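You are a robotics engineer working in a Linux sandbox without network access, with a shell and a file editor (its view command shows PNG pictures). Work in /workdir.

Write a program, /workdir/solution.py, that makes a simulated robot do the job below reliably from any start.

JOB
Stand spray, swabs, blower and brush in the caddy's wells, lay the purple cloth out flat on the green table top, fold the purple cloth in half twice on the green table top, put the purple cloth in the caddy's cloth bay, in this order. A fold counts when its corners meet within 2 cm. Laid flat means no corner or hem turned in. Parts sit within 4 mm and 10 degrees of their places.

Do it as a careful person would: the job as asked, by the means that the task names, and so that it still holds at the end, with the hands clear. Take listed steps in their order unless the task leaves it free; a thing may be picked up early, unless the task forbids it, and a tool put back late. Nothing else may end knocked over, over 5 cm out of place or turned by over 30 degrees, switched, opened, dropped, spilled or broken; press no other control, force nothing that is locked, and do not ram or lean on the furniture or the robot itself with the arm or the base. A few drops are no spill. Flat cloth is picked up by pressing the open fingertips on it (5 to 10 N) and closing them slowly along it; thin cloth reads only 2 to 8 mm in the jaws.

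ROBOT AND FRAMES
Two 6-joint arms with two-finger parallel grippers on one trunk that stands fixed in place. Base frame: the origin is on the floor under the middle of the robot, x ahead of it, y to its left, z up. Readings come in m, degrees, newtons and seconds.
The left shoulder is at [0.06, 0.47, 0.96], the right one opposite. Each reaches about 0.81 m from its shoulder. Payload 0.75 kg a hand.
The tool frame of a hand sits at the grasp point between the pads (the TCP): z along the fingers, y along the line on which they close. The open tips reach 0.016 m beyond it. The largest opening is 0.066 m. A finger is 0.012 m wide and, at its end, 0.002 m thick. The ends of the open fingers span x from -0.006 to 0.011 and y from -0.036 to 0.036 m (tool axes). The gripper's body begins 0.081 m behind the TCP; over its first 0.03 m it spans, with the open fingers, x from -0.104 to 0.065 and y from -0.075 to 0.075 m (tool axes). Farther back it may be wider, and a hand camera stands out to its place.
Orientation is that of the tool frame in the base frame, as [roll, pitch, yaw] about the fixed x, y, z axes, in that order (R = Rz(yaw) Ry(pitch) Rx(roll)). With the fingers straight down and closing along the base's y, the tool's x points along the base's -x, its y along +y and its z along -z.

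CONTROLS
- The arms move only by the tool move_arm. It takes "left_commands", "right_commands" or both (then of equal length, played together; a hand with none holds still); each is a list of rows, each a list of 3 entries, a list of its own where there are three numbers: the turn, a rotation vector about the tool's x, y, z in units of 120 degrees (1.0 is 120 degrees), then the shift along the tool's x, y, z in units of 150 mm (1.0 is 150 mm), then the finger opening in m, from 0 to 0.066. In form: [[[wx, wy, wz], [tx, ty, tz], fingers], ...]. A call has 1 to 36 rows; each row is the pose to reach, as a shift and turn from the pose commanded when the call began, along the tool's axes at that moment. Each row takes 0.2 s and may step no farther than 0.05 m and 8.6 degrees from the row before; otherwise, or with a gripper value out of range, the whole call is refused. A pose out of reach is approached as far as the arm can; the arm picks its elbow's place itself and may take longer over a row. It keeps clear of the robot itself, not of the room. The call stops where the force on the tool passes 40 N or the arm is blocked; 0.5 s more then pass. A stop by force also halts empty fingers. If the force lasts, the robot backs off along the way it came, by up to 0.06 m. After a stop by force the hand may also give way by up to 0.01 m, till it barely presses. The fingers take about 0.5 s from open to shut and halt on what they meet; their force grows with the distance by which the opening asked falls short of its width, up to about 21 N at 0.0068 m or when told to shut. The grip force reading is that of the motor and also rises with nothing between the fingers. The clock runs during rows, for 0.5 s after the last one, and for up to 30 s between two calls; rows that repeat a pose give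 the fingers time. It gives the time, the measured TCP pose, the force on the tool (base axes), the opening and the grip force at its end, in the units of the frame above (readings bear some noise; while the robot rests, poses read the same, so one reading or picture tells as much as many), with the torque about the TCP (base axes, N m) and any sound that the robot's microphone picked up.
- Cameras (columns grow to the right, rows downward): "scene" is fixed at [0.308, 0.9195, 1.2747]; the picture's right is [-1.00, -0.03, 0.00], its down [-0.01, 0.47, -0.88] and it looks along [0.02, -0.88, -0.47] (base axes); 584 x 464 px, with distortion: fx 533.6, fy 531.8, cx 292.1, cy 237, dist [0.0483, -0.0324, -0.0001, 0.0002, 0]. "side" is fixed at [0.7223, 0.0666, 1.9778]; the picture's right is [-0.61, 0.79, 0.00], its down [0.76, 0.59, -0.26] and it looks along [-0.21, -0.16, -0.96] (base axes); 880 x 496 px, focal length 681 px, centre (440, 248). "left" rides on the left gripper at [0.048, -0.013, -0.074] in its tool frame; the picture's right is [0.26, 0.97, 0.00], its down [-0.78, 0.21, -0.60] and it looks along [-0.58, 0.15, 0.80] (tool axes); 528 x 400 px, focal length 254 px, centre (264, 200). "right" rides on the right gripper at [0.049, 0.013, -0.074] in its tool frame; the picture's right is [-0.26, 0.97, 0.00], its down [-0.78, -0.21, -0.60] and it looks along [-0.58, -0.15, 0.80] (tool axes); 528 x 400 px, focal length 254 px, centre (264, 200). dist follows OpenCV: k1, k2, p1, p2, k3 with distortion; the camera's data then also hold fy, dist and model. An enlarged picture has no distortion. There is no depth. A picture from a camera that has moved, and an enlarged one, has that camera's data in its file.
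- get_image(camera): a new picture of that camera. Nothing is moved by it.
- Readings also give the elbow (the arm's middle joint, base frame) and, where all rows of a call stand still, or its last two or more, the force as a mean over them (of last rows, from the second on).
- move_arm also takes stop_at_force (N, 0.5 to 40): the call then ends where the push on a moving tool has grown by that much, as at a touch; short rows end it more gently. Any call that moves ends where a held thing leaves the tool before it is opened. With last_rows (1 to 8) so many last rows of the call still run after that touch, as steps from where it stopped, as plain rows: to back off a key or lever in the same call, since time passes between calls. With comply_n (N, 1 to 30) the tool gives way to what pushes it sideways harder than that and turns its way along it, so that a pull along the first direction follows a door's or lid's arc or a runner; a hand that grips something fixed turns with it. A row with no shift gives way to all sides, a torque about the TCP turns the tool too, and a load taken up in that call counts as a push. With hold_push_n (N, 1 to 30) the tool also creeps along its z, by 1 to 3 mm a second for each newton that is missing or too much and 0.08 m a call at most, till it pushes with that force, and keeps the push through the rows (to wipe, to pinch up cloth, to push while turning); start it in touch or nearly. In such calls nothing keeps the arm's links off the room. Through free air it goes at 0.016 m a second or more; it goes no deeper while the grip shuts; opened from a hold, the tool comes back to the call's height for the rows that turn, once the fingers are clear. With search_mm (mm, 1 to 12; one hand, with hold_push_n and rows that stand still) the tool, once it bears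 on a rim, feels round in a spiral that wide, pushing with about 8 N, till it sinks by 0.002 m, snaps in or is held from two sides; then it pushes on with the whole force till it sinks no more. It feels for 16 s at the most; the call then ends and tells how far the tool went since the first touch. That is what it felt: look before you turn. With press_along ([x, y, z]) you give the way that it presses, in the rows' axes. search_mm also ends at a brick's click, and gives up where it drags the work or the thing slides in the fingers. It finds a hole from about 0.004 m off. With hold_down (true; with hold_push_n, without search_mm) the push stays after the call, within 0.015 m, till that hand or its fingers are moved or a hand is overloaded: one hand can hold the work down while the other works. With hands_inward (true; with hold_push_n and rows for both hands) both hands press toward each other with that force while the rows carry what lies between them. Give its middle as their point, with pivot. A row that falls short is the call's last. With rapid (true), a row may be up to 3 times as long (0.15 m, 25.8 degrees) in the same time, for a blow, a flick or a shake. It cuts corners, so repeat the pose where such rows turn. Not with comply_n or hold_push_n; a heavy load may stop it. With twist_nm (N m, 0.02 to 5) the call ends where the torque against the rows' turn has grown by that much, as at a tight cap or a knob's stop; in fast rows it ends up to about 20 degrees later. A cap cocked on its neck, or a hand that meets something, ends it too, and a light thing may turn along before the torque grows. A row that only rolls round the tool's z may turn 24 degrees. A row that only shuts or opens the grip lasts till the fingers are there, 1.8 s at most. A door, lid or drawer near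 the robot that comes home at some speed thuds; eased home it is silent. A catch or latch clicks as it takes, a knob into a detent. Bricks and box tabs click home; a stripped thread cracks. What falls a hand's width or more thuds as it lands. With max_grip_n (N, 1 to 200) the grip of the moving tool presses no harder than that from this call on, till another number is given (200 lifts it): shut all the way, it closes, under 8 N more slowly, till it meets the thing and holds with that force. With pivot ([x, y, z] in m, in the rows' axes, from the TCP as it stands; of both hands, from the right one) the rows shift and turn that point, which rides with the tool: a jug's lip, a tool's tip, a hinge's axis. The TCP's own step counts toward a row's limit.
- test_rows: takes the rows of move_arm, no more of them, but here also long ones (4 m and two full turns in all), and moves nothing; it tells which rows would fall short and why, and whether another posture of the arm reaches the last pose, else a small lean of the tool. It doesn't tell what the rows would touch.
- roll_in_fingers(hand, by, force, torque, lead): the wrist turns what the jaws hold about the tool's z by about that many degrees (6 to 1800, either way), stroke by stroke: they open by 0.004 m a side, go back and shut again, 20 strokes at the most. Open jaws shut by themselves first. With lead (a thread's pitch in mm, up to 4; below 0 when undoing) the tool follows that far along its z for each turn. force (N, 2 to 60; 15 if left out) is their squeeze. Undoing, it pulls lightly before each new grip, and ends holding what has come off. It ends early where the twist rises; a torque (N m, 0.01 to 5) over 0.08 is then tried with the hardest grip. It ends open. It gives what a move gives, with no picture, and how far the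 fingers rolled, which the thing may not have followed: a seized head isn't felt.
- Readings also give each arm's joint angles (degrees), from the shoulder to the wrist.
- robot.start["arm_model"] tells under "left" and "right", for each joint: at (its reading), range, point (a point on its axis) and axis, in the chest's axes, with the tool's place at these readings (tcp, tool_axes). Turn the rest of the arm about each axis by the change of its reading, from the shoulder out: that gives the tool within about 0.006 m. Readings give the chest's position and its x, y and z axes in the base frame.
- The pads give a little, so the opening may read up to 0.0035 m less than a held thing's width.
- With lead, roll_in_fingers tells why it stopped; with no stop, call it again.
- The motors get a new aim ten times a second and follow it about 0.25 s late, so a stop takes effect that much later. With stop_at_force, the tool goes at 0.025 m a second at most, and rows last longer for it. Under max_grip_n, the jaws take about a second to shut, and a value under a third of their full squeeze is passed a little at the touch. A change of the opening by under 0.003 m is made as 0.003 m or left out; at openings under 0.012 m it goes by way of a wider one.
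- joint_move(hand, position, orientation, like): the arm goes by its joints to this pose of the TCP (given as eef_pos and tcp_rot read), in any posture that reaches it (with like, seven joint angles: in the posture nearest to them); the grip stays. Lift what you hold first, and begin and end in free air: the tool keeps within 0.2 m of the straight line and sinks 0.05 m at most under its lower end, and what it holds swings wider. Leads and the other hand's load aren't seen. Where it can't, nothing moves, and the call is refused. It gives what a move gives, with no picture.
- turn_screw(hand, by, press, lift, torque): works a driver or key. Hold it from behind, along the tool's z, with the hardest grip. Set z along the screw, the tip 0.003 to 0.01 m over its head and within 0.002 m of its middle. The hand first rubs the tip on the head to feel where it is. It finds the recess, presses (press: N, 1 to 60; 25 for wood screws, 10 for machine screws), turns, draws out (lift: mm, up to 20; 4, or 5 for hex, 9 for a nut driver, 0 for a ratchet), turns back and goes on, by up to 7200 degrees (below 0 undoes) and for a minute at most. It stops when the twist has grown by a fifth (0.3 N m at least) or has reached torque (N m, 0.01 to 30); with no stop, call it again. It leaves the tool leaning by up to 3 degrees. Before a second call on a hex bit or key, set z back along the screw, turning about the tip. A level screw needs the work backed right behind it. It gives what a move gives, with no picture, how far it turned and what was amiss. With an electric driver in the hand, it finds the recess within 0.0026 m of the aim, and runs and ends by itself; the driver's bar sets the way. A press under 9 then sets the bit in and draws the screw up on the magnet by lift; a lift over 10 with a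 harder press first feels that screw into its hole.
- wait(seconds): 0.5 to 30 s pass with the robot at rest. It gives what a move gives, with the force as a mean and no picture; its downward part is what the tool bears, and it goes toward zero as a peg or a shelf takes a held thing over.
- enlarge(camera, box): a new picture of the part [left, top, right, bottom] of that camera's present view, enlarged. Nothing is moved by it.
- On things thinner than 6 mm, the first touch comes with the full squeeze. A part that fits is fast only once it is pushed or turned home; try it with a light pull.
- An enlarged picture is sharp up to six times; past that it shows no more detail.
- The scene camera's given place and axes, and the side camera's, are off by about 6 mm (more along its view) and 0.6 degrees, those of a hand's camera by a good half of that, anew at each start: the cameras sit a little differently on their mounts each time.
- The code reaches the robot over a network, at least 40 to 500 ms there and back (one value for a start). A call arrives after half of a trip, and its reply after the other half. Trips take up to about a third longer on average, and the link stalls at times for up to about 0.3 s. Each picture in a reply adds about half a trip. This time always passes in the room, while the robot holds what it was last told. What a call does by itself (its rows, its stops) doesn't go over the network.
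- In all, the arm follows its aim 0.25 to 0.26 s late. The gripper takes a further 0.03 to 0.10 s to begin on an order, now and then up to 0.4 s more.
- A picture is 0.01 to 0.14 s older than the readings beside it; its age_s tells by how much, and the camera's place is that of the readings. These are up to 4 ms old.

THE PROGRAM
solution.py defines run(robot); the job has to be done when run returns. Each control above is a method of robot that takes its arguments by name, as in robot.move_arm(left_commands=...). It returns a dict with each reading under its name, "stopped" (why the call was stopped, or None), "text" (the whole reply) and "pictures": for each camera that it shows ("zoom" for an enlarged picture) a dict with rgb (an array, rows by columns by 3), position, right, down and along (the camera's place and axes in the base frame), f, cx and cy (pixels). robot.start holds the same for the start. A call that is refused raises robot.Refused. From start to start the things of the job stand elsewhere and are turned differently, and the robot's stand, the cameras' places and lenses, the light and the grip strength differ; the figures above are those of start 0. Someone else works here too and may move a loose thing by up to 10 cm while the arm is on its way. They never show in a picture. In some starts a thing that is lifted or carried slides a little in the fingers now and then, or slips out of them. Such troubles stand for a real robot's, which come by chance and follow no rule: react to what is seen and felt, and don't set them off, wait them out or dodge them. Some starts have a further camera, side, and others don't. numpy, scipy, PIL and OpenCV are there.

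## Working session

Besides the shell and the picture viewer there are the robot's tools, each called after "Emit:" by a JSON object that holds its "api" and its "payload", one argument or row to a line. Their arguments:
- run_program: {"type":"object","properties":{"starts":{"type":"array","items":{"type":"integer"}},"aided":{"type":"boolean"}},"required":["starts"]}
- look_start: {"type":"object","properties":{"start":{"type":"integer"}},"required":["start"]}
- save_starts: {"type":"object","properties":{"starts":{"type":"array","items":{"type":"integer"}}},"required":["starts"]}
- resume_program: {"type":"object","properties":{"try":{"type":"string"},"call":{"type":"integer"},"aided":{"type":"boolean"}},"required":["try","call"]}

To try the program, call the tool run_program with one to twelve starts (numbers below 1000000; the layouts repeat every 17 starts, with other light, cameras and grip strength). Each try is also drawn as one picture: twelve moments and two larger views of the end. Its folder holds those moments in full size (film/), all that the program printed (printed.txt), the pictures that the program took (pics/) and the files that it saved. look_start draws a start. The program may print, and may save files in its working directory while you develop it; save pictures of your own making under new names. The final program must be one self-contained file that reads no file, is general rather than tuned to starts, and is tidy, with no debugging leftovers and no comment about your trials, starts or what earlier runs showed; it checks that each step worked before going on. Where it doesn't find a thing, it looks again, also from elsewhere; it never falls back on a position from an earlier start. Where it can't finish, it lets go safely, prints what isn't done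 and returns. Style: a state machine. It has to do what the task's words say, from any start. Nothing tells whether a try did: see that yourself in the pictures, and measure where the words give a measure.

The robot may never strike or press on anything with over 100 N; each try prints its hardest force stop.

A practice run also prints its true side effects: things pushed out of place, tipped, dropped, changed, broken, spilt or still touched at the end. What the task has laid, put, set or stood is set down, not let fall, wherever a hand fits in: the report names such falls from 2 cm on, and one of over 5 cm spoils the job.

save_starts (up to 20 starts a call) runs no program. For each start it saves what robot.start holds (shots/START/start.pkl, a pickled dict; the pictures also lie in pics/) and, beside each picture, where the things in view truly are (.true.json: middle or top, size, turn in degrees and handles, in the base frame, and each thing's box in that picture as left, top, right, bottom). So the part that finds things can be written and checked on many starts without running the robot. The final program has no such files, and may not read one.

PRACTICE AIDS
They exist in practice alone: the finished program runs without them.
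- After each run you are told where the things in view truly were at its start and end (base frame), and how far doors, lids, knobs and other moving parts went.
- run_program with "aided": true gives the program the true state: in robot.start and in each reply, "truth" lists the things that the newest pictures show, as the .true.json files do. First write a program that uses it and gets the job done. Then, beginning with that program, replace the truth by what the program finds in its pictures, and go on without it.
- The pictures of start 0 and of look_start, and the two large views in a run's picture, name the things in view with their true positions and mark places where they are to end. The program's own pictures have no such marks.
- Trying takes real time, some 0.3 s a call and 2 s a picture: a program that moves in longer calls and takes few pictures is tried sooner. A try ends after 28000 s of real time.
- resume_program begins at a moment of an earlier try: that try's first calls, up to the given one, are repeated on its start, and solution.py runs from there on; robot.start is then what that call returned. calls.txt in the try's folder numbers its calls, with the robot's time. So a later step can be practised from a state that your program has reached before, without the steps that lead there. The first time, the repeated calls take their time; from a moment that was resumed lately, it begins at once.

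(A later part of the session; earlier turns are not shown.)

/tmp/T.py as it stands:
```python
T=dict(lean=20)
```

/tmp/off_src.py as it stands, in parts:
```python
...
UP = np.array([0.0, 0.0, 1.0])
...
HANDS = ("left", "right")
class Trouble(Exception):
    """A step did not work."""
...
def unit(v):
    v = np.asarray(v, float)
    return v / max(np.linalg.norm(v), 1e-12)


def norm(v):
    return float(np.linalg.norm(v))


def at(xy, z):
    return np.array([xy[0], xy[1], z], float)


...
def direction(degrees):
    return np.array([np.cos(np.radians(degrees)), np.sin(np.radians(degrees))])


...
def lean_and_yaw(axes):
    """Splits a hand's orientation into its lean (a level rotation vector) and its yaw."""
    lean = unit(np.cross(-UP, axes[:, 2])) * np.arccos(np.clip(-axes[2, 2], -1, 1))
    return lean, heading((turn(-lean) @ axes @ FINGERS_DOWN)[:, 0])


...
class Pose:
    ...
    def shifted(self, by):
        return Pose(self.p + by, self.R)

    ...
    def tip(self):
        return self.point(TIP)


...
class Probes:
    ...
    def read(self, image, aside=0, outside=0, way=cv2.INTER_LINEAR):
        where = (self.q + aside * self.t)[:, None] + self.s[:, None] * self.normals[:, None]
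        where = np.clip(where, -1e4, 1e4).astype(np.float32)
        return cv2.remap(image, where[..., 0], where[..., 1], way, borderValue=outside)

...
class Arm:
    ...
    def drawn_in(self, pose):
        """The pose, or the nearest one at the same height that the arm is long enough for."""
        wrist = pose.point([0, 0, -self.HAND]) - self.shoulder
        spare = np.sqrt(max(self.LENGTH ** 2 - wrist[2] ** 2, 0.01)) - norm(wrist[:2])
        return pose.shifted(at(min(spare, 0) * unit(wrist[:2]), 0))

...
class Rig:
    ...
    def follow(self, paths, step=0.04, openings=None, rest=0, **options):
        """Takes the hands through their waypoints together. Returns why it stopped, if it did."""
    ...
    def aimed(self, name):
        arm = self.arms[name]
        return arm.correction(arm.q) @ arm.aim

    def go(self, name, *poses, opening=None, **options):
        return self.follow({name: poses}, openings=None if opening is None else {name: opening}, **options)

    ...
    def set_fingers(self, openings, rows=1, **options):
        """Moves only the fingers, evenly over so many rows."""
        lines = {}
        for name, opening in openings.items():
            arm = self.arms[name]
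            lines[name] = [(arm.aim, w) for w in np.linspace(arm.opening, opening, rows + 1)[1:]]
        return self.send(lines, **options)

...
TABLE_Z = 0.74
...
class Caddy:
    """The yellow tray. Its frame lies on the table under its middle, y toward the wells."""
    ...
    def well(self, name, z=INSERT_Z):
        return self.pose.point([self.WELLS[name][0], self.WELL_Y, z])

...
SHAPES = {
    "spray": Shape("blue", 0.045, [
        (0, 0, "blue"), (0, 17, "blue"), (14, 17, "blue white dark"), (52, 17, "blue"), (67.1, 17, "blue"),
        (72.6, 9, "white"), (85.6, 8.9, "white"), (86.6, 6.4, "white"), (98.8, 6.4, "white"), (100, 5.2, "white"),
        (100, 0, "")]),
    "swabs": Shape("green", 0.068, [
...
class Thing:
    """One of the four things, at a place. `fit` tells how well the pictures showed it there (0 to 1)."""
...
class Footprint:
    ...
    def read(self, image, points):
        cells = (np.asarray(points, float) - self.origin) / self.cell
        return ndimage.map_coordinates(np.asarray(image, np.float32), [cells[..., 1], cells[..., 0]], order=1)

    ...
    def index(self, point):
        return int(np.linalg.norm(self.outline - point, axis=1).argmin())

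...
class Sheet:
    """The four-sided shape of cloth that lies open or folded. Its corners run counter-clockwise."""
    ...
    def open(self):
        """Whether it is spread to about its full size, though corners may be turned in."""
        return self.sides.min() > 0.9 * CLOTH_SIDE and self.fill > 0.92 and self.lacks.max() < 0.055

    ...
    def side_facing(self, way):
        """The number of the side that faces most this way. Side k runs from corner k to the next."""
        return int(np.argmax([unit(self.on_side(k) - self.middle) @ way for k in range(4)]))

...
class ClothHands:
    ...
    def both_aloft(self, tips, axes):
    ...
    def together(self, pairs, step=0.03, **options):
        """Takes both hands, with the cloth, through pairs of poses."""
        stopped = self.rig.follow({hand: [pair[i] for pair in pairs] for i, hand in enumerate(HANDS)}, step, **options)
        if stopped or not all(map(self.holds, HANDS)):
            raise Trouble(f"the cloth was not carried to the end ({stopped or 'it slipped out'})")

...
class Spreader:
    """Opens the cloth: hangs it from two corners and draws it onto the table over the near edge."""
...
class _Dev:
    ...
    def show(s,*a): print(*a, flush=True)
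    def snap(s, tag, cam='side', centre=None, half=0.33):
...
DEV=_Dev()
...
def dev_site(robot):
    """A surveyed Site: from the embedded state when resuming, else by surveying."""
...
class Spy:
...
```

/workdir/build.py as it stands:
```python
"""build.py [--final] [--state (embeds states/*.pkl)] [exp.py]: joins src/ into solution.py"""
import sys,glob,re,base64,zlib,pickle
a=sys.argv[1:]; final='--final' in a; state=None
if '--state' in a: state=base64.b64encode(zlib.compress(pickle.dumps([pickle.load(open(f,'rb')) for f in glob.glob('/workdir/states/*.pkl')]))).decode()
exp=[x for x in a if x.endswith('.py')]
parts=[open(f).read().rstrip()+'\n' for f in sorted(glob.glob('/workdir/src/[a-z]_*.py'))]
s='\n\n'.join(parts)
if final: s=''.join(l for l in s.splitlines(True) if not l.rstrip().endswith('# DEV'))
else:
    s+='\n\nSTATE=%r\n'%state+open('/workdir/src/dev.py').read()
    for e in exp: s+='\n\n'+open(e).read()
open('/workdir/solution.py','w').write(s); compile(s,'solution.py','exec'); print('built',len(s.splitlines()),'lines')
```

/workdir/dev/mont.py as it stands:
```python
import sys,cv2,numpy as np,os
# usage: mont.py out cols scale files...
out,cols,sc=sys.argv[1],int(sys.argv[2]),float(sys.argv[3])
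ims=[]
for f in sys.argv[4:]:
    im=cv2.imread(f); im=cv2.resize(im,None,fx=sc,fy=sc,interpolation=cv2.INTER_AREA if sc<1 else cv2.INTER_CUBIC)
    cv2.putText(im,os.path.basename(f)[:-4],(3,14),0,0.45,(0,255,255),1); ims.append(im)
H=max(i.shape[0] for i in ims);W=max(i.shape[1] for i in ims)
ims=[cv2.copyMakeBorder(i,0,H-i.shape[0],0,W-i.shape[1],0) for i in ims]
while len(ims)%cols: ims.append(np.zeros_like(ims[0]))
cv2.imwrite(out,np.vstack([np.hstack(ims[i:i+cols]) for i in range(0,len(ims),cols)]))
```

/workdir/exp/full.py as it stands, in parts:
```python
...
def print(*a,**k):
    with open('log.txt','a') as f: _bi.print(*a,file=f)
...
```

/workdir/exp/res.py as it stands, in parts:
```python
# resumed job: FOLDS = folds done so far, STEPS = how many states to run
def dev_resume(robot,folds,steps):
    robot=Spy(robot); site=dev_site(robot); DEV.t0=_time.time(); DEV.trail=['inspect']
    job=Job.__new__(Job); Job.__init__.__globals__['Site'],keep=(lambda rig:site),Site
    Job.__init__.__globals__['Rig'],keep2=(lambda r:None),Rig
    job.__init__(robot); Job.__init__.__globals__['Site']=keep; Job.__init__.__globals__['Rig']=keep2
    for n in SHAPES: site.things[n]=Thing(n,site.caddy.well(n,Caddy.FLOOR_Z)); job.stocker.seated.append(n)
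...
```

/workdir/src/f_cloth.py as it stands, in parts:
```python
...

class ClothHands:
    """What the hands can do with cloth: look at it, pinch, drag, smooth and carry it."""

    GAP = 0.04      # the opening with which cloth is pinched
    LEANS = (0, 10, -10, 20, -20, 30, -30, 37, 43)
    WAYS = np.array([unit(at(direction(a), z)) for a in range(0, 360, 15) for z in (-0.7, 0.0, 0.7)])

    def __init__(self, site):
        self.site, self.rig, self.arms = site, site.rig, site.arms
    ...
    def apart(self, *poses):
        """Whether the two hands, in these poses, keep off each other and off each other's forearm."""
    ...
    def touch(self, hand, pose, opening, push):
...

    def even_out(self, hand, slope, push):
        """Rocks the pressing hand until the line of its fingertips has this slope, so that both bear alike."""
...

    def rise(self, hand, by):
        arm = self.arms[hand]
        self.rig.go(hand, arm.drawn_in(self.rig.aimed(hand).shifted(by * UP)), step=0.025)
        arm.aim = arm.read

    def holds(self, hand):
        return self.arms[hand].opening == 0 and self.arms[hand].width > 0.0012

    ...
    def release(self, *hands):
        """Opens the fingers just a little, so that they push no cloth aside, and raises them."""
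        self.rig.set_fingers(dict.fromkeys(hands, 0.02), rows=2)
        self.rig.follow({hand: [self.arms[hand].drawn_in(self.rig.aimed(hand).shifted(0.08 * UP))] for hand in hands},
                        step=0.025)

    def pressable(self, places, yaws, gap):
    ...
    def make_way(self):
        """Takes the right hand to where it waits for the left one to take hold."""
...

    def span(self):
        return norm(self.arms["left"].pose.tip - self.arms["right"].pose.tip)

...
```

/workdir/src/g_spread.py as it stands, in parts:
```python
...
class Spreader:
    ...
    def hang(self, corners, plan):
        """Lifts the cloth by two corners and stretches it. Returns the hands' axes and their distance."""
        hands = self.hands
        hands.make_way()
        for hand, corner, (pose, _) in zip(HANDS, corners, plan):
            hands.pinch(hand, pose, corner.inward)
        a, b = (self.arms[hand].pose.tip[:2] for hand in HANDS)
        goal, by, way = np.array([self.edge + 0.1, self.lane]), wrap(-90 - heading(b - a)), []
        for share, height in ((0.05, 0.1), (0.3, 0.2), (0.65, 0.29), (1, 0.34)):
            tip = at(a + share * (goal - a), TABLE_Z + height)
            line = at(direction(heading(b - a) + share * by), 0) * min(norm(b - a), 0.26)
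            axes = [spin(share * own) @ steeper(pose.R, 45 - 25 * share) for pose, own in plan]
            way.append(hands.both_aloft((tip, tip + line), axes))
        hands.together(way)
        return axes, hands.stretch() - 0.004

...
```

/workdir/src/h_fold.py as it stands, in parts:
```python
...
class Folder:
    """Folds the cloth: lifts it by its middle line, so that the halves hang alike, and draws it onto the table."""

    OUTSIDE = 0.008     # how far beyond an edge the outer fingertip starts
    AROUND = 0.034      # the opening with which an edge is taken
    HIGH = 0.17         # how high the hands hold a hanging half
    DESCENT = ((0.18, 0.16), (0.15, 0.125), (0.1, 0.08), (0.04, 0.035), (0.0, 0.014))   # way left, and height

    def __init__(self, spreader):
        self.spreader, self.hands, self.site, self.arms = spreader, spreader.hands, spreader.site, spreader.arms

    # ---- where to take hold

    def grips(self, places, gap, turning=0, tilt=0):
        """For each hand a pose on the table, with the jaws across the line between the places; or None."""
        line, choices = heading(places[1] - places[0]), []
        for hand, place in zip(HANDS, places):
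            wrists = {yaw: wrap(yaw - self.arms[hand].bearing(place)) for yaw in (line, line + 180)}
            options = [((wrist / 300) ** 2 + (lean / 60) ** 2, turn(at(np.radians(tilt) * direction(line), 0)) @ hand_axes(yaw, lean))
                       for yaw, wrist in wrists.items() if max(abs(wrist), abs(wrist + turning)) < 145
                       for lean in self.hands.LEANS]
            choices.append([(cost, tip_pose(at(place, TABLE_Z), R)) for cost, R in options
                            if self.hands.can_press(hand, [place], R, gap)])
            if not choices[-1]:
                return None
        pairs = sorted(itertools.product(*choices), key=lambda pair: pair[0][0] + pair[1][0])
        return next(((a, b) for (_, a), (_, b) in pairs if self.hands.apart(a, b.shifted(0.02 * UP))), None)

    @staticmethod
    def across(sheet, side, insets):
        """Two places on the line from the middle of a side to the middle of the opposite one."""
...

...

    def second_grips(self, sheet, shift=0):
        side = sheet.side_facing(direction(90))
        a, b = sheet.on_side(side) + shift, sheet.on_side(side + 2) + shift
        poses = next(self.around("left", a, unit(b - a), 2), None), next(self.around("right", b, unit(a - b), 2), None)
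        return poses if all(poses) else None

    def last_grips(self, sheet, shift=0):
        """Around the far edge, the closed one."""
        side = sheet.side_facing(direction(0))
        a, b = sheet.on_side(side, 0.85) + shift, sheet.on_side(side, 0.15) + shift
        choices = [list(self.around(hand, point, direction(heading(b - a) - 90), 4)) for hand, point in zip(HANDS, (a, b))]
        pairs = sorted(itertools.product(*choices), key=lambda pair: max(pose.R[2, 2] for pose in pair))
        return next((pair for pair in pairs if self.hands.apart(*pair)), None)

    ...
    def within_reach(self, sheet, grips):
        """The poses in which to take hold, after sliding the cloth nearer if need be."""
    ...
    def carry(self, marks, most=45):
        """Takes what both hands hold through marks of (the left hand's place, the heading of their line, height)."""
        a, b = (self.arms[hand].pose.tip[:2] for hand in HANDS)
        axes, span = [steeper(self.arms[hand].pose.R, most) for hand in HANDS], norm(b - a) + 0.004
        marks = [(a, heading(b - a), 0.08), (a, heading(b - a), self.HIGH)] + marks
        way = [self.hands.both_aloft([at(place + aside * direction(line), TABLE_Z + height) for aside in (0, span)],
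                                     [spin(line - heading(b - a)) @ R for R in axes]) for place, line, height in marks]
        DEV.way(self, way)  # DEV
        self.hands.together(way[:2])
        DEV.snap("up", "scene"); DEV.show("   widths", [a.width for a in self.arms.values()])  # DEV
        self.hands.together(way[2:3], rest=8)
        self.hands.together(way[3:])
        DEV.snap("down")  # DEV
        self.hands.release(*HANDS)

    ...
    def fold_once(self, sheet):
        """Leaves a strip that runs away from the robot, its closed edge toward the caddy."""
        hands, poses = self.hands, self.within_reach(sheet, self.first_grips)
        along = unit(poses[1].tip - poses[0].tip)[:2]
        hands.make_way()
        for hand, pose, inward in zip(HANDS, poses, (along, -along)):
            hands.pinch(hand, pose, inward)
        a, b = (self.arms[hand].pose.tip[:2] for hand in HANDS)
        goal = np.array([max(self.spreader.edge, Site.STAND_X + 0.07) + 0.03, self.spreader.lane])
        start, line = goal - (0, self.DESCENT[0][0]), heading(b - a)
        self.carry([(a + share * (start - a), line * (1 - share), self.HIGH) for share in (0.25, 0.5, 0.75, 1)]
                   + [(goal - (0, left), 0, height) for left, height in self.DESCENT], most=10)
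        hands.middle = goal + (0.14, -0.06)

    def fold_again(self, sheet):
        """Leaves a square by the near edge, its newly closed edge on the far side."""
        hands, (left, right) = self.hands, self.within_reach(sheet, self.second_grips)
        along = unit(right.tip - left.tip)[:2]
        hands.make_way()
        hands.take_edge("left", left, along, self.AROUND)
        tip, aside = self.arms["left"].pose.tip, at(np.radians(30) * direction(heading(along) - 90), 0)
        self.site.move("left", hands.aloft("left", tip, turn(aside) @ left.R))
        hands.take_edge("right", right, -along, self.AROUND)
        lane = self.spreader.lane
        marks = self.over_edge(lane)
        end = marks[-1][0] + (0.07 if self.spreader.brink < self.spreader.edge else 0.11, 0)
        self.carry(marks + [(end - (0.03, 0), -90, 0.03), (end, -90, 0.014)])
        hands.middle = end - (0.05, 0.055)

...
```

```bash
cd /workdir; cp -r src /tmp/src_ctx10; python3 - <<'E'
import re
p='src/f_cloth.py'; s=open(p).read()
s=s.replace('''    def rise(self, hand, by):
        arm = self.arms[hand]
        self.rig.go(hand, arm.drawn_in(self.rig.aimed(hand).shifted(by * UP)), step=0.025)
        arm.aim = arm.read
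''','''    def rise(self, by, *hands):
        self.rig.follow({hand: [self.arms[hand].drawn_in(self.rig.aimed(hand).shifted(by * UP))] for hand in hands}, 0.025)
        for arm in map(self.arms.get, hands):
            arm.aim = arm.read
''')
s=re.sub(r'self\.rise\(hand, ([0-9.]+)\)',r'self.rise(\1, hand)',s)
s=s.replace('''        self.rig.follow({hand: [self.arms[hand].drawn_in(self.rig.aimed(hand).shifted(0.08 * UP))] for hand in hands},
                        step=0.025)
''','''        self.rise(0.08, *hands)
''')
s=s.replace('''    def span(self):''','''    def pinch_ridge(self, poses, gap):
        """Both hands pinch at once, which raises a straight ridge between them."""
        self.make_way()
        for hand, pose in zip(HANDS, poses):
            self.touch(hand, pose, gap, PUSH)
            self.even_out(hand, 0.0, PUSH)
        DEV.show("   ridge", *[(((a.pose.tip - p.tip) * 1e3).round(1), "yaw %.0f lean %.0f slope %.3f" % (lean_and_yaw(p.R)[1], np.degrees(norm(lean_and_yaw(p.R)[0])), a.pose.R[2, 1]), a.force) for a, p in zip(self.arms.values(), poses)])  # DEV
        self.rig.set_fingers(dict.fromkeys(HANDS, 0.0), rows=round(gap / STRIDE))
        DEV.show("        ", *[(((a.pose.tip - p.tip) * 1e3).round(1), a.width, a.force) for a, p in zip(self.arms.values(), poses)]); DEV.snap("ridge")  # DEV
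        self.rise(0.04, *HANDS)
        if not all(map(self.holds, HANDS)):
            raise Trouble("a hand got no hold of the cloth")

    def span(self):''')
s=s.replace('''class ClothHands:''','''PUSH, STRIDE = 8, 0.008


class ClothHands:''')
open(p,'w').write(s)
p='src/h_fold.py'; s=open(p).read()
a=s.index('    def second_grips'); b=s.index('    def last_grips')
s=s[:a]+'''    def second_grips(self, sheet, shift=0):
        return self.grips(self.across(sheet, sheet.side_facing(direction(90)), (0.02, 0.024)) + shift, self.WIDE)

'''+s[b:]
s=s.replace('''    HIGH = 0.17 ''','''    WIDE = 0.064        # the opening with which two layers are pinched
    HIGH = 0.17 ''')
a=s.index('        hands, (left, right) = self.hands, self.within_reach(sheet, self.second_grips)'); b=s.index('        lane = self.spreader.lane')
s=s[:a]+'''        hands = self.hands
        hands.pinch_ridge(self.within_reach(sheet, self.second_grips), self.WIDE)
'''+s[b:]
a=s.index('        hands, poses = self.hands, self.within_reach(sheet, self.first_grips)'); b=s.index('        a, b = (self.arms[hand].pose.tip[:2] for hand in HANDS)\n        goal')
s=s[:a]+'''        hands = self.hands
        hands.pinch_ridge(self.within_reach(sheet, self.first_grips), hands.GAP)
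'''+s[b:]
s=s.replace('''        return next(((a, b) for (_, a), (_, b) in pairs if self.hands.apart(a, b.shifted(0.02 * UP))), None)''','''        return next(((a, b) for (_, a), (_, b) in pairs
                     if self.hands.apart(a, b) and self.hands.apart(a, b.shifted(0.04 * UP))), None)''')
open(p,'w').write(s)
E
cat > exp/r1.py <<'E'
def run(robot): dev_resume(robot,1,3)
E
python3 build.py --state exp/res.py exp/r1.py; python3 dev/t_fold.py 2 0,3,6,8,14 2>&1 | tail -20; cat dev/tr.sh; sed -n 1,200p dev/t_fold.py | head -50
```

```text
built 2728 lines
Traceback (most recent call last):
  File "/workdir/dev/t_fold.py", line 8, in <module>
    for k in map(int,sys.argv[2:]):
             ~~~^^^^^^^^^^^^^^^^^^
ValueError: invalid literal for int() with base 10: '0,3,6,8,14'
#!/bin/bash
cd /workdir; echo "T=dict($2)" > /tmp/T.py; python3 build.py --state /tmp/T.py exp/$1.py >/dev/null
import sys; sys.path.insert(0,'/workdir/dev')
from t_spread import *
def rect(o,w,h,ang=0):
    s=Sheet.__new__(Sheet); c=o+np.array([w/2,-h/2]); R=spin(ang)[:2,:2]
    s.corners=c+np.array([[w,h],[-w,h],[-w,-h],[w,-h]])/2@R.T
    s.outline=np.concatenate([np.linspace(s.corners[k],s.corners[(k+1)%4],50) for k in range(4)]); s.misfit=0
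    s.moved_onto=lambda cloth,by,edge: rect(o+by,w,h,ang); return s
for k in map(int,sys.argv[2:]):
    site=layout(k); fake(site,False); H=ClothHands(site); S=Spreader(H); F=Folder(S); DEV.ways=1; H.scan=lambda **k:None; H.middle=np.zeros(2)
    print('==== layout',k,site.table.low,site.caddy.place); t=time.time(); x0=max(S.edge,.25)
    for c,step,sh in (('1',F.fold_once,rect(np.array([x0+.015,S.wall-.026]),.31,.31)),('2',F.fold_again,rect(np.array([x0+.014,S.wall-.025]),.31,.155)),('3',F.stow,rect(np.array([x0+.015,S.wall-.026]),.157,.157))):
        if c not in sys.argv[1]: continue
        site.park('left'); site.park('right'); print('--',step.__name__)
        try: step(sh)
        except Trouble as e: print('TROUBLE',e)
    print('cpu %.1f'%(time.time()-t))
```

```bash
cd /workdir; python3 dev/t_fold.py 2 0 3 6 8 14 2>&1 | grep -v "^      \[" | cut -c1-260 | tail -30
```

```text
-- fold_again
   ridge (array([-0.,  0.,  9.]), 'yaw -90 lean 37 slope 0.000', array([-0.4,  0.1,  0.6])) (array([-0., -0.,  9.]), 'yaw -90 lean 0 slope 0.000', array([ 0.1, -0.9, -0.2]))
         (array([-0.,  0.,  9.]), 0.0025, array([-0.4,  0.1,  0.6])) (array([-0., -0.,  9.]), 0.0025, array([ 0.1, -0.9, -0.2]))
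   widths [0.0025, 0.0025]
cpu 0.3
==== layout 3 [ 0.276 -0.644] [ 0.4977  0.1925 -0.001 ]
-- fold_again
   ridge (array([-0.,  0.,  9.]), 'yaw -90 lean 30 slope -0.000', array([0.2, 0.2, 1. ])) (array([ 0., -0.,  9.]), 'yaw -90 lean 10 slope -0.000', array([-0.3, -1.1,  0.2]))
         (array([-0.,  0.,  9.]), 0.0025, array([0.2, 0.2, 1. ])) (array([-0., -0.,  9.]), 0.0025, array([-0.3, -1.1,  0.2]))
   widths [0.0025, 0.0025]
cpu 0.3
==== layout 6 [ 0.228 -0.698] [0.4535 0.1404 0.0035]
-- fold_again
   ridge (array([0., 0., 9.]), 'yaw -90 lean 30 slope 0.000', array([ 0.7, -0.4,  0.3])) (array([0., 0., 9.]), 'yaw -90 lean 10 slope 0.000', array([ 0.1, -0.3,  0.4]))
         (array([0., 0., 9.]), 0.0025, array([ 0.7, -0.4,  0.3])) (array([0., 0., 9.]), 0.0025, array([ 0.1, -0.3,  0.4]))
   widths [0.0025, 0.0025]
cpu 0.4
==== layout 8 [ 0.32  -0.704] [0.5479 0.1485 0.0417]
-- fold_again
   nearer [-0.039 -0.001] misfit 0.0000
   ridge (array([-0.,  0.,  9.]), 'yaw -90 lean 37 slope 0.000', array([-0.5, -0.5, -0.2])) (array([ 0., -0.,  9.]), 'yaw -90 lean 0 slope 0.000', array([ 0.1, -0.3, -0.1]))
         (array([-0. ,  0.1,  9. ]), 0.0025, array([-0.5, -0.5, -0.2])) (array([ 0., -0.,  9.]), 0.0025, array([ 0.1, -0.3, -0.1]))
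   widths [0.0025, 0.0025]
cpu 0.6
==== layout 14 [ 0.178 -0.648] [0.4035 0.1904 0.0035]
-- fold_again
   ridge (array([0., 0., 9.]), 'yaw 90 lean 10 slope -0.000', array([ 0.7, -0.4,  0.3])) (array([ 0., -0.,  9.]), 'yaw -90 lean 10 slope 0.000', array([ 0.1, -0.3,  0.4]))
         (array([ 0., -0.,  9.]), 0.0025, array([ 0.7, -0.4,  0.3])) (array([0., 0., 9.]), 0.0025, array([ 0.1, -0.3,  0.4]))
   widths [0.0025, 0.0025]
cpu 0.3
```

Emit:
{"api": "resume_program", "payload": {
  "try": "051_start11",
  "call": 246,
  "aided": true
}}

```text
start 11: the program ran to its end; ended at 519 s after 41 calls; force stops 0; side effects: none; picture: runs/061_start11/film.png
truly, at the start (base frame, m): blue spray bottle middle [0.338, 0.325, 0.79], turned -48.0 degrees; white swab pot middle [0.332, 0.181, 0.777], turned 66.0 degrees; red dust blower middle [0.379, -0.07, 0.794], turned -85.0 degrees; dusting brush middle [0.318, 0.401, 0.793], turned 159.0 degrees; purple cloth middle [0.555, -0.207, 0.755], its own corners [[0.555, -0.087, 0.741], [0.498, -0.162, 0.741], [0.531, -0.348, 0.745], [0.63, -0.185, 0.741]], 26% lying open; green table top top [0.536, -0.108, 0.74], turned 90.0 degrees; caddy's cloth bay top [0.5, 0.126, 0.744], turned -90.0 degrees; yellow cleaning caddy middle [0.5, 0.19, 0.753], turned -90.0 degrees
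truly, at the end (base frame, m): blue spray bottle middle [0.578, 0.324, 0.794], turned -112.0 degrees; white swab pot middle [0.528, 0.324, 0.781], turned 91.0 degrees; red dust blower middle [0.471, 0.324, 0.798], turned -46.0 degrees; dusting brush middle [0.422, 0.324, 0.797], turned 151.0 degrees; purple cloth middle [0.373, -0.082, 0.744], its own corners [[0.297, -0.162, 0.741], [0.308, -0.148, 0.741], [0.291, -0.144, 0.741], [0.285, -0.146, 0.743]], 27% lying open; green table top top [0.536, -0.108, 0.74], turned 90.0 degrees; caddy's cloth bay top [0.501, 0.125, 0.744], turned -90.0 degrees; yellow cleaning caddy middle [0.501, 0.19, 0.753], turned -90.0 degrees
inspect call 2 real 0.0
   scan d000 area 0.51  open 0.5 [[304, -166, 2], [611, -150, 2], [624, -147, 1], [306, -163, 1]]
     sheet [151, 317, 156, 317] fill 1.01 lacks [2, -1, 0, 0] raised [1, 2, 2, 1] at [310, -165] pairs [4, 13, 305, 307, 318, 321]
fold call 11 real 0.3
   ridge (array([ 2.8, -4.2,  6.2]), 'yaw -88 lean 30 slope 0.001', array([-4.8,  4.7, 10.8])) (array([2.4, 1.9, 6.6]), 'yaw 92 lean 30 slope 0.004', array([-1.9, -1.8,  8.9]))
         (array([ 2.9, -5.5,  5.8]), 0.0026, array([ 2.6, -2.3,  9.5])) (array([3.2, 1.8, 6.2]), 0.0067, array([-0.4, -1.2, 10. ]))
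  snap 1 ridge [[0.337, -0.165, 0.741], [0.592, -0.152, 0.742], [0.607, -0.149, 0.741], [0.325, -0.152, 0.741]] 0.43 0.769 {}
  snap 2 up [[0.448, -0.151, 0.77], [0.468, -0.139, 0.775], [0.463, -0.135, 0.756], [0.447, -0.132, 0.757]] 0.07 0.926 {}
   widths [0.0026, 0.0023]
  snap 3 down [[0.297, -0.161, 0.741], [0.307, -0.148, 0.741], [0.29, -0.144, 0.741], [0.285, -0.145, 0.743]] 0.23 0.784 {}
inspect call 33 real 3.1
   scan d004 area 0.27  open 0.27 [[295, -160, 1], [306, -146, 1], [289, -142, 1], [283, -144, 3]]
     sheet [152, 164, 172, 158] fill 1.00 lacks [6, 9, 9, 3] raised [5, 2, 1, 4] at [288, -154] pairs [7, 17, 18, 19, 20, 23]
```

```bash
cd /workdir; ls runs/061_start11 runs/061_start11/pics | head -50; python3 dev/mont.py dev/m.png 3 1 runs/061_start11/d00[0-4]*.png
```

```text
runs/061_start11:
calls.txt
d000_scan.png
d001_ridge.png
d002_up.png
d003_down.png
d004_scan.png
film
film.png
pics
printed.txt
solution.py
state.pkl
v001_scan.pkl
v002_scan.pkl
v003_scan.pkl
v004_scan.pkl
v005_scan.pkl
v006_scan.pkl

runs/061_start11/pics:
287_zoom.json
287_zoom.png
288_scene.json
288_scene.png
289_scene.json
289_scene.png
292_right.json
292_right.png
293_zoom.json
293_zoom.png
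295_zoom.json
295_zoom.png
298_zoom.json
298_zoom.png
314_zoom.json
314_zoom.png
317_zoom.json
317_zoom.png
320_zoom.json
320_zoom.png
325_right.json
325_right.png
326_zoom.json
326_zoom.png
329_zoom.json
329_zoom.png
331_zoom.json
331_zoom.png
```

View /workdir/dev/m.png

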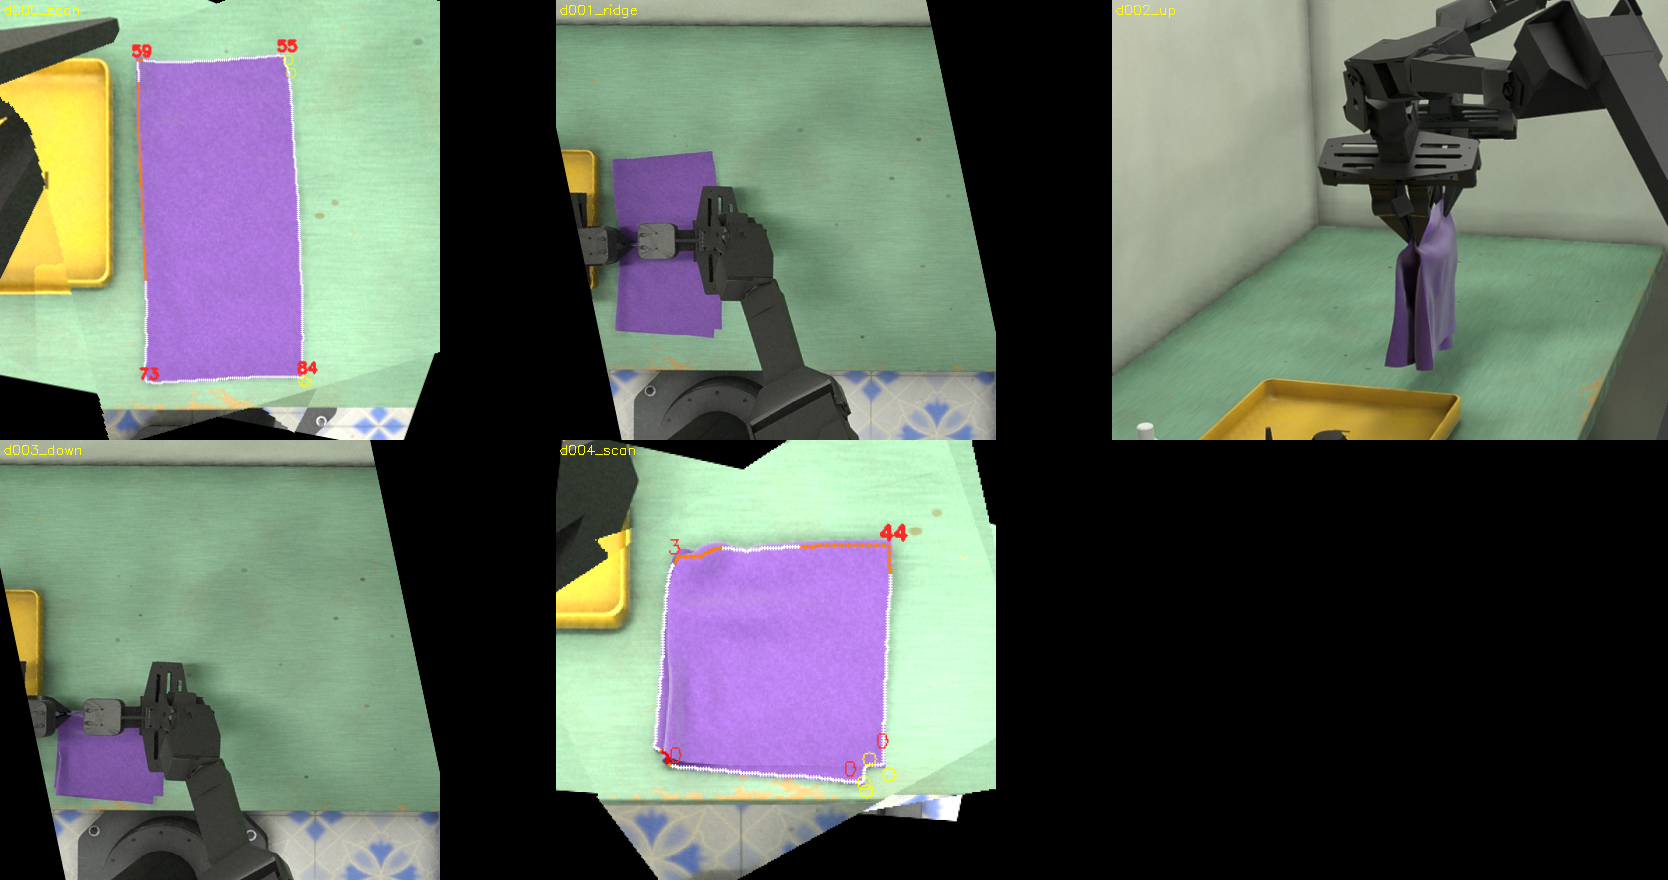

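```bash
cd /workdir; python3 - <<'E'
import cv2,numpy as np
a=cv2.imread('runs/061_start11/pics/317_zoom.png'); print(a.shape)
b=cv2.imread('runs/061_start11/pics/326_zoom.png'); print(b.shape)
def crop(a):
    r,g,bl=[a[...,i].astype(int) for i in (2,1,0)]
    m=(bl-g>25)&(r-g>5); ys,xs=np.nonzero(m)
    c=a[max(np.percentile(ys,.2).astype(int)-25,0):np.percentile(ys,99.8).astype(int)+15,max(np.percentile(xs,.2).astype(int)-25,0):np.percentile(xs,99.8).astype(int)+25]
    s=800/c.shape[0]; return cv2.resize(c,None,fx=s,fy=s,interpolation=cv2.INTER_CUBIC)[:799]
cv2.imwrite('dev/m.png',np.hstack([crop(a),crop(b)]))
E
```

```text
(462, 584, 3)
(400, 528, 3)
```

View /workdir/dev/m.png

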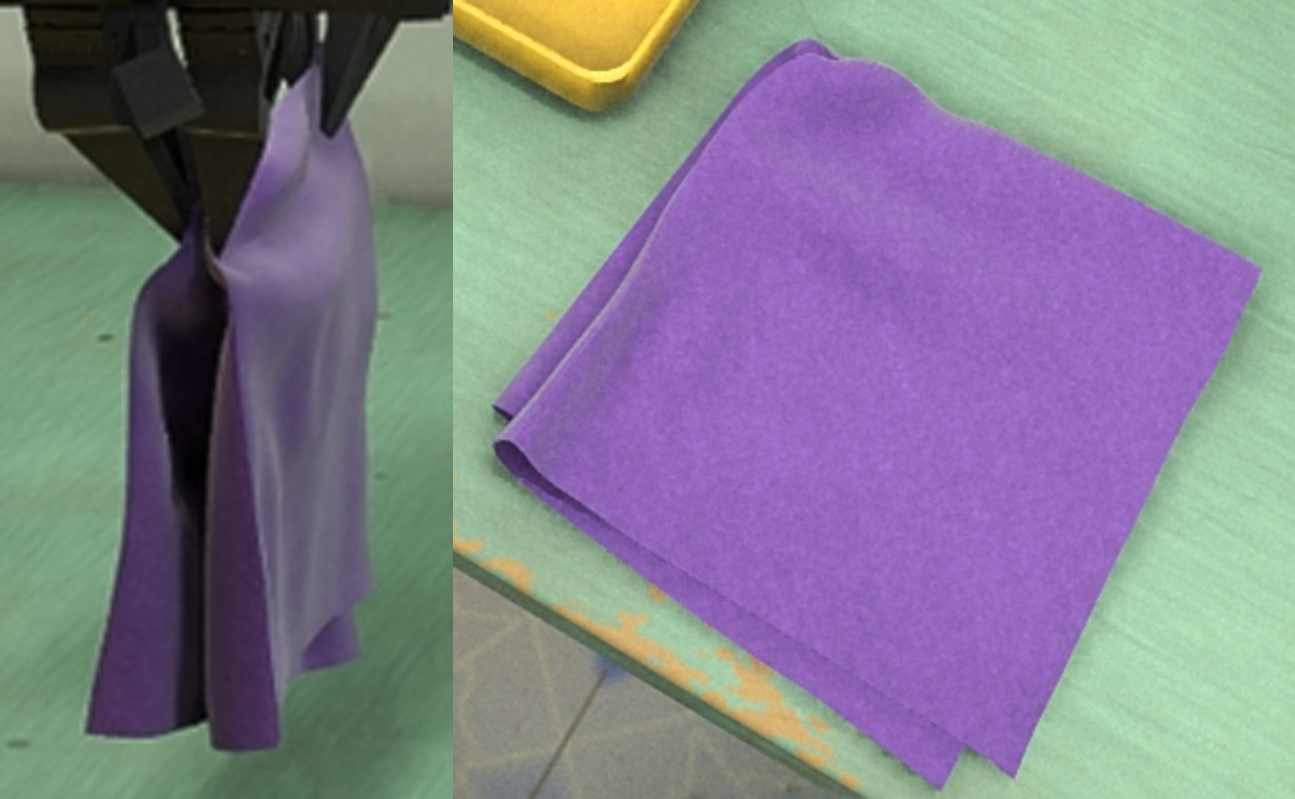

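```bash
cd /workdir; cat exp/p3.py; cat > exp/p4.py <<'E'
# two-hand ridge pinch, true corners at stages
def run(robot):
    robot=Spy(robot); site=dev_site(robot); H=ClothHands(site); S=Spreader(H); F=Folder(S)
    for n in SHAPES: site.things[n]=Thing(n,site.caddy.well(n,Caddy.FLOOR_Z))
    def truth():
        robot.get_image(camera='scene'); return np.array(DEV.truth['purple cloth']['own_corners'])*1e3
    sh=Sheet.__new__(Sheet); sh.corners=DEV.mine(site,np.array([[.622,-.148,0],[.617,.003,0],[.302,-.008,0],[.305,-.165,0]]))[:,:2]
    gap=T.get('gap',.064); push=T.get('push',8)
    poses=F.grips(F.across(sh,1,T.get('insets',(.02,.024))),gap)
    c0=truth()
    def show(tag):
        c=truth(); d=(c-c0).round().astype(int)
        print(tag,'near top/low',d[0].tolist(),d[3].tolist(),'far',d[1].tolist(),d[2].tolist(),'w',[a.width for a in H.arms.values()],'top',DEV.truth['purple cloth']['top_z'])
    H.make_way()
    for hand,pose in zip(HANDS,poses):
        H.touch(hand,pose,gap,push); H.even_out(hand,0.,push)
    print([((a.pose.tip-p.tip)*1e3).round(1) for a,p in zip(H.arms.values(),poses)]); show('down')
    for stage in T['stages']:
        w,rows=stage[:2]; hands=stage[2] if len(stage)>2 else HANDS
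        site.rig.set_fingers(dict.fromkeys(hands,w),rows=rows); show('w %.3f'%w)
    H.rise(.04,*HANDS); show('up4')
    if T.get('lift',1):
        a,b=(H.arms[h].pose.tip[:2] for h in HANDS); axes=[H.arms[h].pose.R for h in HANDS]; b=b+.004*unit(b-a)
        H.together([H.both_aloft([at(p,TABLE_Z+z) for p in (a,b)],axes) for z in (.08,.17)],rest=4); c=truth()
        print('hang',c.round().astype(int).tolist(),'lag',c[0,2]-c[3,2],c[1,2]-c[2,2],[a.width for a in H.arms.values()])
E
dev/tr.sh p4 "stages=[(.060,1),(.056,1),(.048,2),(.036,3),(.024,3),(.012,3),(0,1)]"
```

```text
def corners(robot,site):
    robot.get_image(camera='scene'); return DEV.mine(site,DEV.truth['purple cloth']['own_corners'])
def run(robot):
    robot=Spy(robot); site=dev_site(robot); H=ClothHands(site); site.use('right'); arm=site.arms['right']
    t0=_time.time(); gap,push=T.get('gap',.064),T.get('push',8)
    c=corners(robot,site); o=np.argsort(c[:,0]); near,far=c[o[:2]],c[o[2:]]
    a,b=near.mean(0)[:2],far.mean(0)[:2]; way=heading(b-a)
    p=(a+b)/2+T.get('inset',.024)*direction(way+90)
    R=hand_axes(way+90,T.get('lean',0)); pose=tip_pose(at(p,TABLE_Z),R)
    H.touch('right',pose,gap,push); sg=np.sign(R[0,1]); before=np.degrees(arm.pose.R[2,1])*sg
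    H.even_out('right',np.radians(T.get('tilt',0))*sg,push); after=np.degrees(arm.pose.R[2,1])*sg
    tip=arm.pose.tip
    H.pressing('right',[((0,0),w) for w in np.linspace(gap,0,T.get('rows',5)+1)[1:]],push)
    c2=corners(robot,site); shift=arm.pose.tip-tip
    print(T,'tilt %.2f -> %.2f'%(before,after),'shift',(shift*1e3).round(1),'width',arm.width,'dx top/low near',((c2-c)[[0,3],0]*1e3).round(),'far',((c2-c)[[1,2],0]*1e3).round(),'real %.0f t %.1f'%(_time.time()-t0,DEV.time))
```

Emit:
{"api": "resume_program", "payload": {
  "try": "051_start11",
  "call": 246,
  "aided": true
}}

```text
start 11: the program ran to its end; ended at 476 s after 30 calls; force stops 0; side effects: cc cloth is still touched; picture: runs/062_start11/film.png
truly, at the start (base frame, m): blue spray bottle middle [0.338, 0.325, 0.79], turned -48.0 degrees; white swab pot middle [0.332, 0.181, 0.777], turned 66.0 degrees; red dust blower middle [0.379, -0.07, 0.794], turned -85.0 degrees; dusting brush middle [0.318, 0.401, 0.793], turned 159.0 degrees; purple cloth middle [0.555, -0.207, 0.755], its own corners [[0.555, -0.087, 0.741], [0.498, -0.162, 0.741], [0.531, -0.348, 0.745], [0.63, -0.185, 0.741]], 26% lying open; green table top top [0.536, -0.108, 0.74], turned 90.0 degrees; caddy's cloth bay top [0.5, 0.126, 0.744], turned -90.0 degrees; yellow cleaning caddy middle [0.5, 0.19, 0.753], turned -90.0 degrees
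truly, at the end (base frame, m): blue spray bottle middle [0.578, 0.324, 0.794], turned -112.0 degrees; white swab pot middle [0.528, 0.324, 0.781], turned 91.0 degrees; red dust blower middle [0.471, 0.324, 0.798], turned -46.0 degrees; dusting brush middle [0.422, 0.324, 0.797], turned 151.0 degrees; purple cloth middle [0.447, -0.089, 0.848], its own corners [[0.419, -0.171, 0.788], [0.457, -0.153, 0.781], [0.451, -0.14, 0.761], [0.432, -0.162, 0.774]], 7% lying open; green table top top [0.536, -0.108, 0.74], turned 90.0 degrees; caddy's cloth bay top [0.501, 0.125, 0.744], turned -90.0 degrees; yellow cleaning caddy middle [0.501, 0.19, 0.753], turned -90.0 degrees
[array([ 2.8, -2.2,  5.9]), array([-0.5,  1.9,  4.2])]
down near top/low [4, -1, 0] [3, -2, 0] far [-1, 0, 0] [0, -1, 0] w [0.0629, 0.063] top 0.753
w 0.060 near top/low [6, -2, 0] [6, -2, 0] far [-2, 0, 0] [-2, -1, 0] w [0.0582, 0.0582] top 0.753
w 0.056 near top/low [9, -2, 0] [9, -3, 0] far [-5, -1, 0] [-5, -3, 0] w [0.0546, 0.0559] top 0.755
w 0.048 near top/low [12, -2, 0] [13, -3, 0] far [-7, 0, 0] [-8, -2, 0] w [0.0467, 0.0465] top 0.761
w 0.036 near top/low [19, -3, 0] [19, -4, 0] far [-13, 0, 0] [-14, -2, 0] w [0.0345, 0.0343] top 0.766
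w 0.024 near top/low [25, -4, 0] [25, -4, 0] far [-19, 0, 0] [-19, -3, 0] w [0.0223, 0.0224] top 0.768
w 0.012 near top/low [30, -4, 0] [30, -4, 0] far [-23, 2, 0] [-22, -1, 0] w [0.0113, 0.0111] top 0.769
w 0.000 near top/low [37, -6, 0] [37, -7, 0] far [-30, 1, 0] [-23, 1, 0] w [0.0029, 0.0032] top 0.769
up4 near top/low [31, -8, 0] [30, -8, 0] far [-42, 3, 0] [-36, 3, 0] w [0.0027, 0.0027] top 0.789
hang [[419, -171, 788], [458, -153, 781], [451, -140, 761], [432, -163, 774]] lag 14.0 20.0 [0.0027, 0.0027]
```

```bash
cd /workdir; python3 - <<'E'
p='src/f_cloth.py'; s=open(p).read()
a=s.index('        self.rig.set_fingers(dict.fromkeys(HANDS, 0.0), rows=round(gap / STRIDE))'); b=s.index('        self.rise(0.04, *HANDS)')
s=s[:a]+'''        self.rig.set_fingers(dict.fromkeys(HANDS, NARROW), rows=round((gap - NARROW) / STRIDE))
        DEV.snap("ridge")  # DEV
        self.hover(HOVER, *HANDS)
        DEV.show("        ", *[(((a.pose.tip - p.tip) * 1e3).round(1), a.width, a.force) for a, p in zip(self.arms.values(), poses)])  # DEV
        self.rig.set_fingers(dict.fromkeys(HANDS, 0.0), rows=2)
        DEV.show("        ", *[(((a.pose.tip - p.tip) * 1e3).round(1), a.width, a.force) for a, p in zip(self.arms.values(), poses)]); DEV.snap("ridge")  # DEV
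'''+s[b:]
s=s.replace("self.rise(0.04, *HANDS)","self.rise(0.02, *HANDS)")
s=s.replace("PUSH, STRIDE = 8, 0.008","PUSH, STRIDE, NARROW, HOVER = 8, 0.006, 0.014, 0.004")
s=s.replace('''    def holds(self, hand):''','''    def hover(self, height, *hands):
        """Raises pressing hands until their fingertips are just so high over where they pressed."""
        goals = {hand: self.arms[hand].pose.tip[2] + height for hand in hands}
        lifts = dict.fromkeys(hands, 0.012)
        for _ in range(6):
            self.rig.follow({hand: [self.rig.aimed(hand).shifted(by * UP)] for hand, by in lifts.items()}, 0.01)
            lacks = {hand: goal - self.arms[hand].pose.tip[2] for hand, goal in goals.items()}
            DEV.show("      hover", lacks)  # DEV
            lifts = {hand: lack + 0.002 for hand, lack in lacks.items() if lack > 0.0015}
            if not lifts:
                break

    def holds(self, hand):''')
open(p,'w').write(s)
E
python3 build.py --state exp/res.py exp/r1.py
```

```text
built 2744 lines
```

Emit:
{"api": "resume_program", "payload": {
  "try": "051_start11",
  "call": 246,
  "aided": true
}}

```text
start 11: the program ran to its end; ended at 516 s after 47 calls; force stops 0; side effects: none; picture: runs/063_start11/film.png
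truly, at the start (base frame, m): blue spray bottle middle [0.338, 0.325, 0.79], turned -48.0 degrees; white swab pot middle [0.332, 0.181, 0.777], turned 66.0 degrees; red dust blower middle [0.379, -0.07, 0.794], turned -85.0 degrees; dusting brush middle [0.318, 0.401, 0.793], turned 159.0 degrees; purple cloth middle [0.555, -0.207, 0.755], its own corners [[0.555, -0.087, 0.741], [0.498, -0.162, 0.741], [0.531, -0.348, 0.745], [0.63, -0.185, 0.741]], 26% lying open; green table top top [0.536, -0.108, 0.74], turned 90.0 degrees; caddy's cloth bay top [0.5, 0.126, 0.744], turned -90.0 degrees; yellow cleaning caddy middle [0.5, 0.19, 0.753], turned -90.0 degrees
truly, at the end (base frame, m): blue spray bottle middle [0.578, 0.324, 0.794], turned -112.0 degrees; white swab pot middle [0.528, 0.324, 0.781], turned 91.0 degrees; red dust blower middle [0.471, 0.324, 0.798], turned -46.0 degrees; dusting brush middle [0.422, 0.324, 0.797], turned 151.0 degrees; purple cloth middle [0.378, -0.091, 0.743], its own corners [[0.301, -0.17, 0.742], [0.313, -0.16, 0.741], [0.293, -0.155, 0.741], [0.302, -0.168, 0.741]], 26% lying open; green table top top [0.536, -0.108, 0.74], turned 90.0 degrees; caddy's cloth bay top [0.501, 0.125, 0.744], turned -90.0 degrees; yellow cleaning caddy middle [0.501, 0.19, 0.753], turned -90.0 degrees
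inspect call 2 real 0.0
   scan d000 area 0.51  open 0.5 [[304, -166, 2], [611, -150, 2], [624, -147, 1], [306, -163, 1]]
     sheet [152, 316, 155, 317] fill 1.01 lacks [2, -1, 0, 1] raised [1, 2, 2, 2] at [311, -164] pairs [4, 13, 305, 307, 318, 321]
fold call 10 real 0.3
   ridge (array([ 2.1, -3.2,  6.2]), 'yaw -88 lean 30 slope 0.002', array([-3.1,  3.8, 11.2])) (array([3.5, 2.2, 6.6]), 'yaw 92 lean 30 slope 0.001', array([-6.6, -3.8, 10.7]))
  snap 1 ridge [[0.339, -0.172, 0.742], [0.59, -0.153, 0.742], [0.604, -0.153, 0.741], [0.342, -0.169, 0.741]] 0.42 0.768 {}
      hover {'left': np.float64(0.003848011381822114), 'right': np.float64(0.003710471576436891)}
      hover {'left': np.float64(0.00406621477791036), 'right': np.float64(0.003649652428393768)}
      hover {'left': np.float64(0.003821013146150243), 'right': np.float64(0.001177575206902648)}
      hover {'left': np.float64(0.0028442449024886907), 'right': np.float64(0.0008668460196503691)}
      hover {'left': np.float64(-0.0003810622980908729), 'right': np.float64(0.000879246650886234)}
         (array([-7.2,  3.4, 10.4]), 0.0136, array([ 4.2, -4. , -5.8])) (array([-2.3, -2.1,  9.4]), 0.0135, array([ 4.6,  2.5, -4.2]))
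         (array([-6.6,  2.7, 11.7]), 0.0026, array([11.5, -9.5,  0.2])) (array([-2.5, -2.2,  9.9]), 0.0026, array([5.4, 4.2, 0. ]))
  snap 2 ridge [[0.334, -0.17, 0.742], [0.588, -0.146, 0.742], [0.604, -0.143, 0.741], [0.336, -0.168, 0.741]] 0.43 0.771 {}
  snap 3 up [[0.448, -0.169, 0.771], [0.47, -0.157, 0.777], [0.465, -0.15, 0.756], [0.451, -0.165, 0.771]] 0.05 0.926 {}
   widths [0.0026, 0.0026]
  snap 4 down [[0.301, -0.17, 0.742], [0.313, -0.16, 0.741], [0.293, -0.155, 0.741], [0.302, -0.168, 0.741]] 0.21 0.788 {}
inspect call 39 real 3.5
   scan d005 area 0.27  open 0.26 [[299, -168, 2], [311, -158, 1], [291, -153, 1], [300, -166, 1]]
     sheet [157, 158, 161, 164] fill 1.01 lacks [1, 1, 5, 5] raised [4, 3, 2, 1] at [299, -165] pairs [2, 14, 16, 16, 17, 21]
```

```bash
cd /workdir; ls runs/063_start11/pics | grep png | tr '\n' ' '; python3 - <<'E'
import cv2,numpy as np,glob
fs=sorted(glob.glob('runs/063_start11/pics/*_zoom.png'))
fs=fs[:3]+fs[-3:]
ims=[]
for f in fs:
    a=cv2.imread(f).astype(np.float32); a=cv2.GaussianBlur(a,(0,0),.8)
    ims.append(cv2.resize(np.clip((a-60)*1.7,0,255).astype('u1'),(634,480)))
cv2.imwrite('dev/m.png',np.vstack([np.hstack(ims[:3]),np.hstack(ims[3:])]))
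E
```

```text
287_zoom.png 288_scene.png 289_scene.png 292_right.png 293_zoom.png 295_zoom.png 297_zoom.png 312_zoom.png 320_zoom.png 323_zoom.png 326_zoom.png 332_right.png 333_zoom.png 335_zoom.png 337_zoom.png 
```

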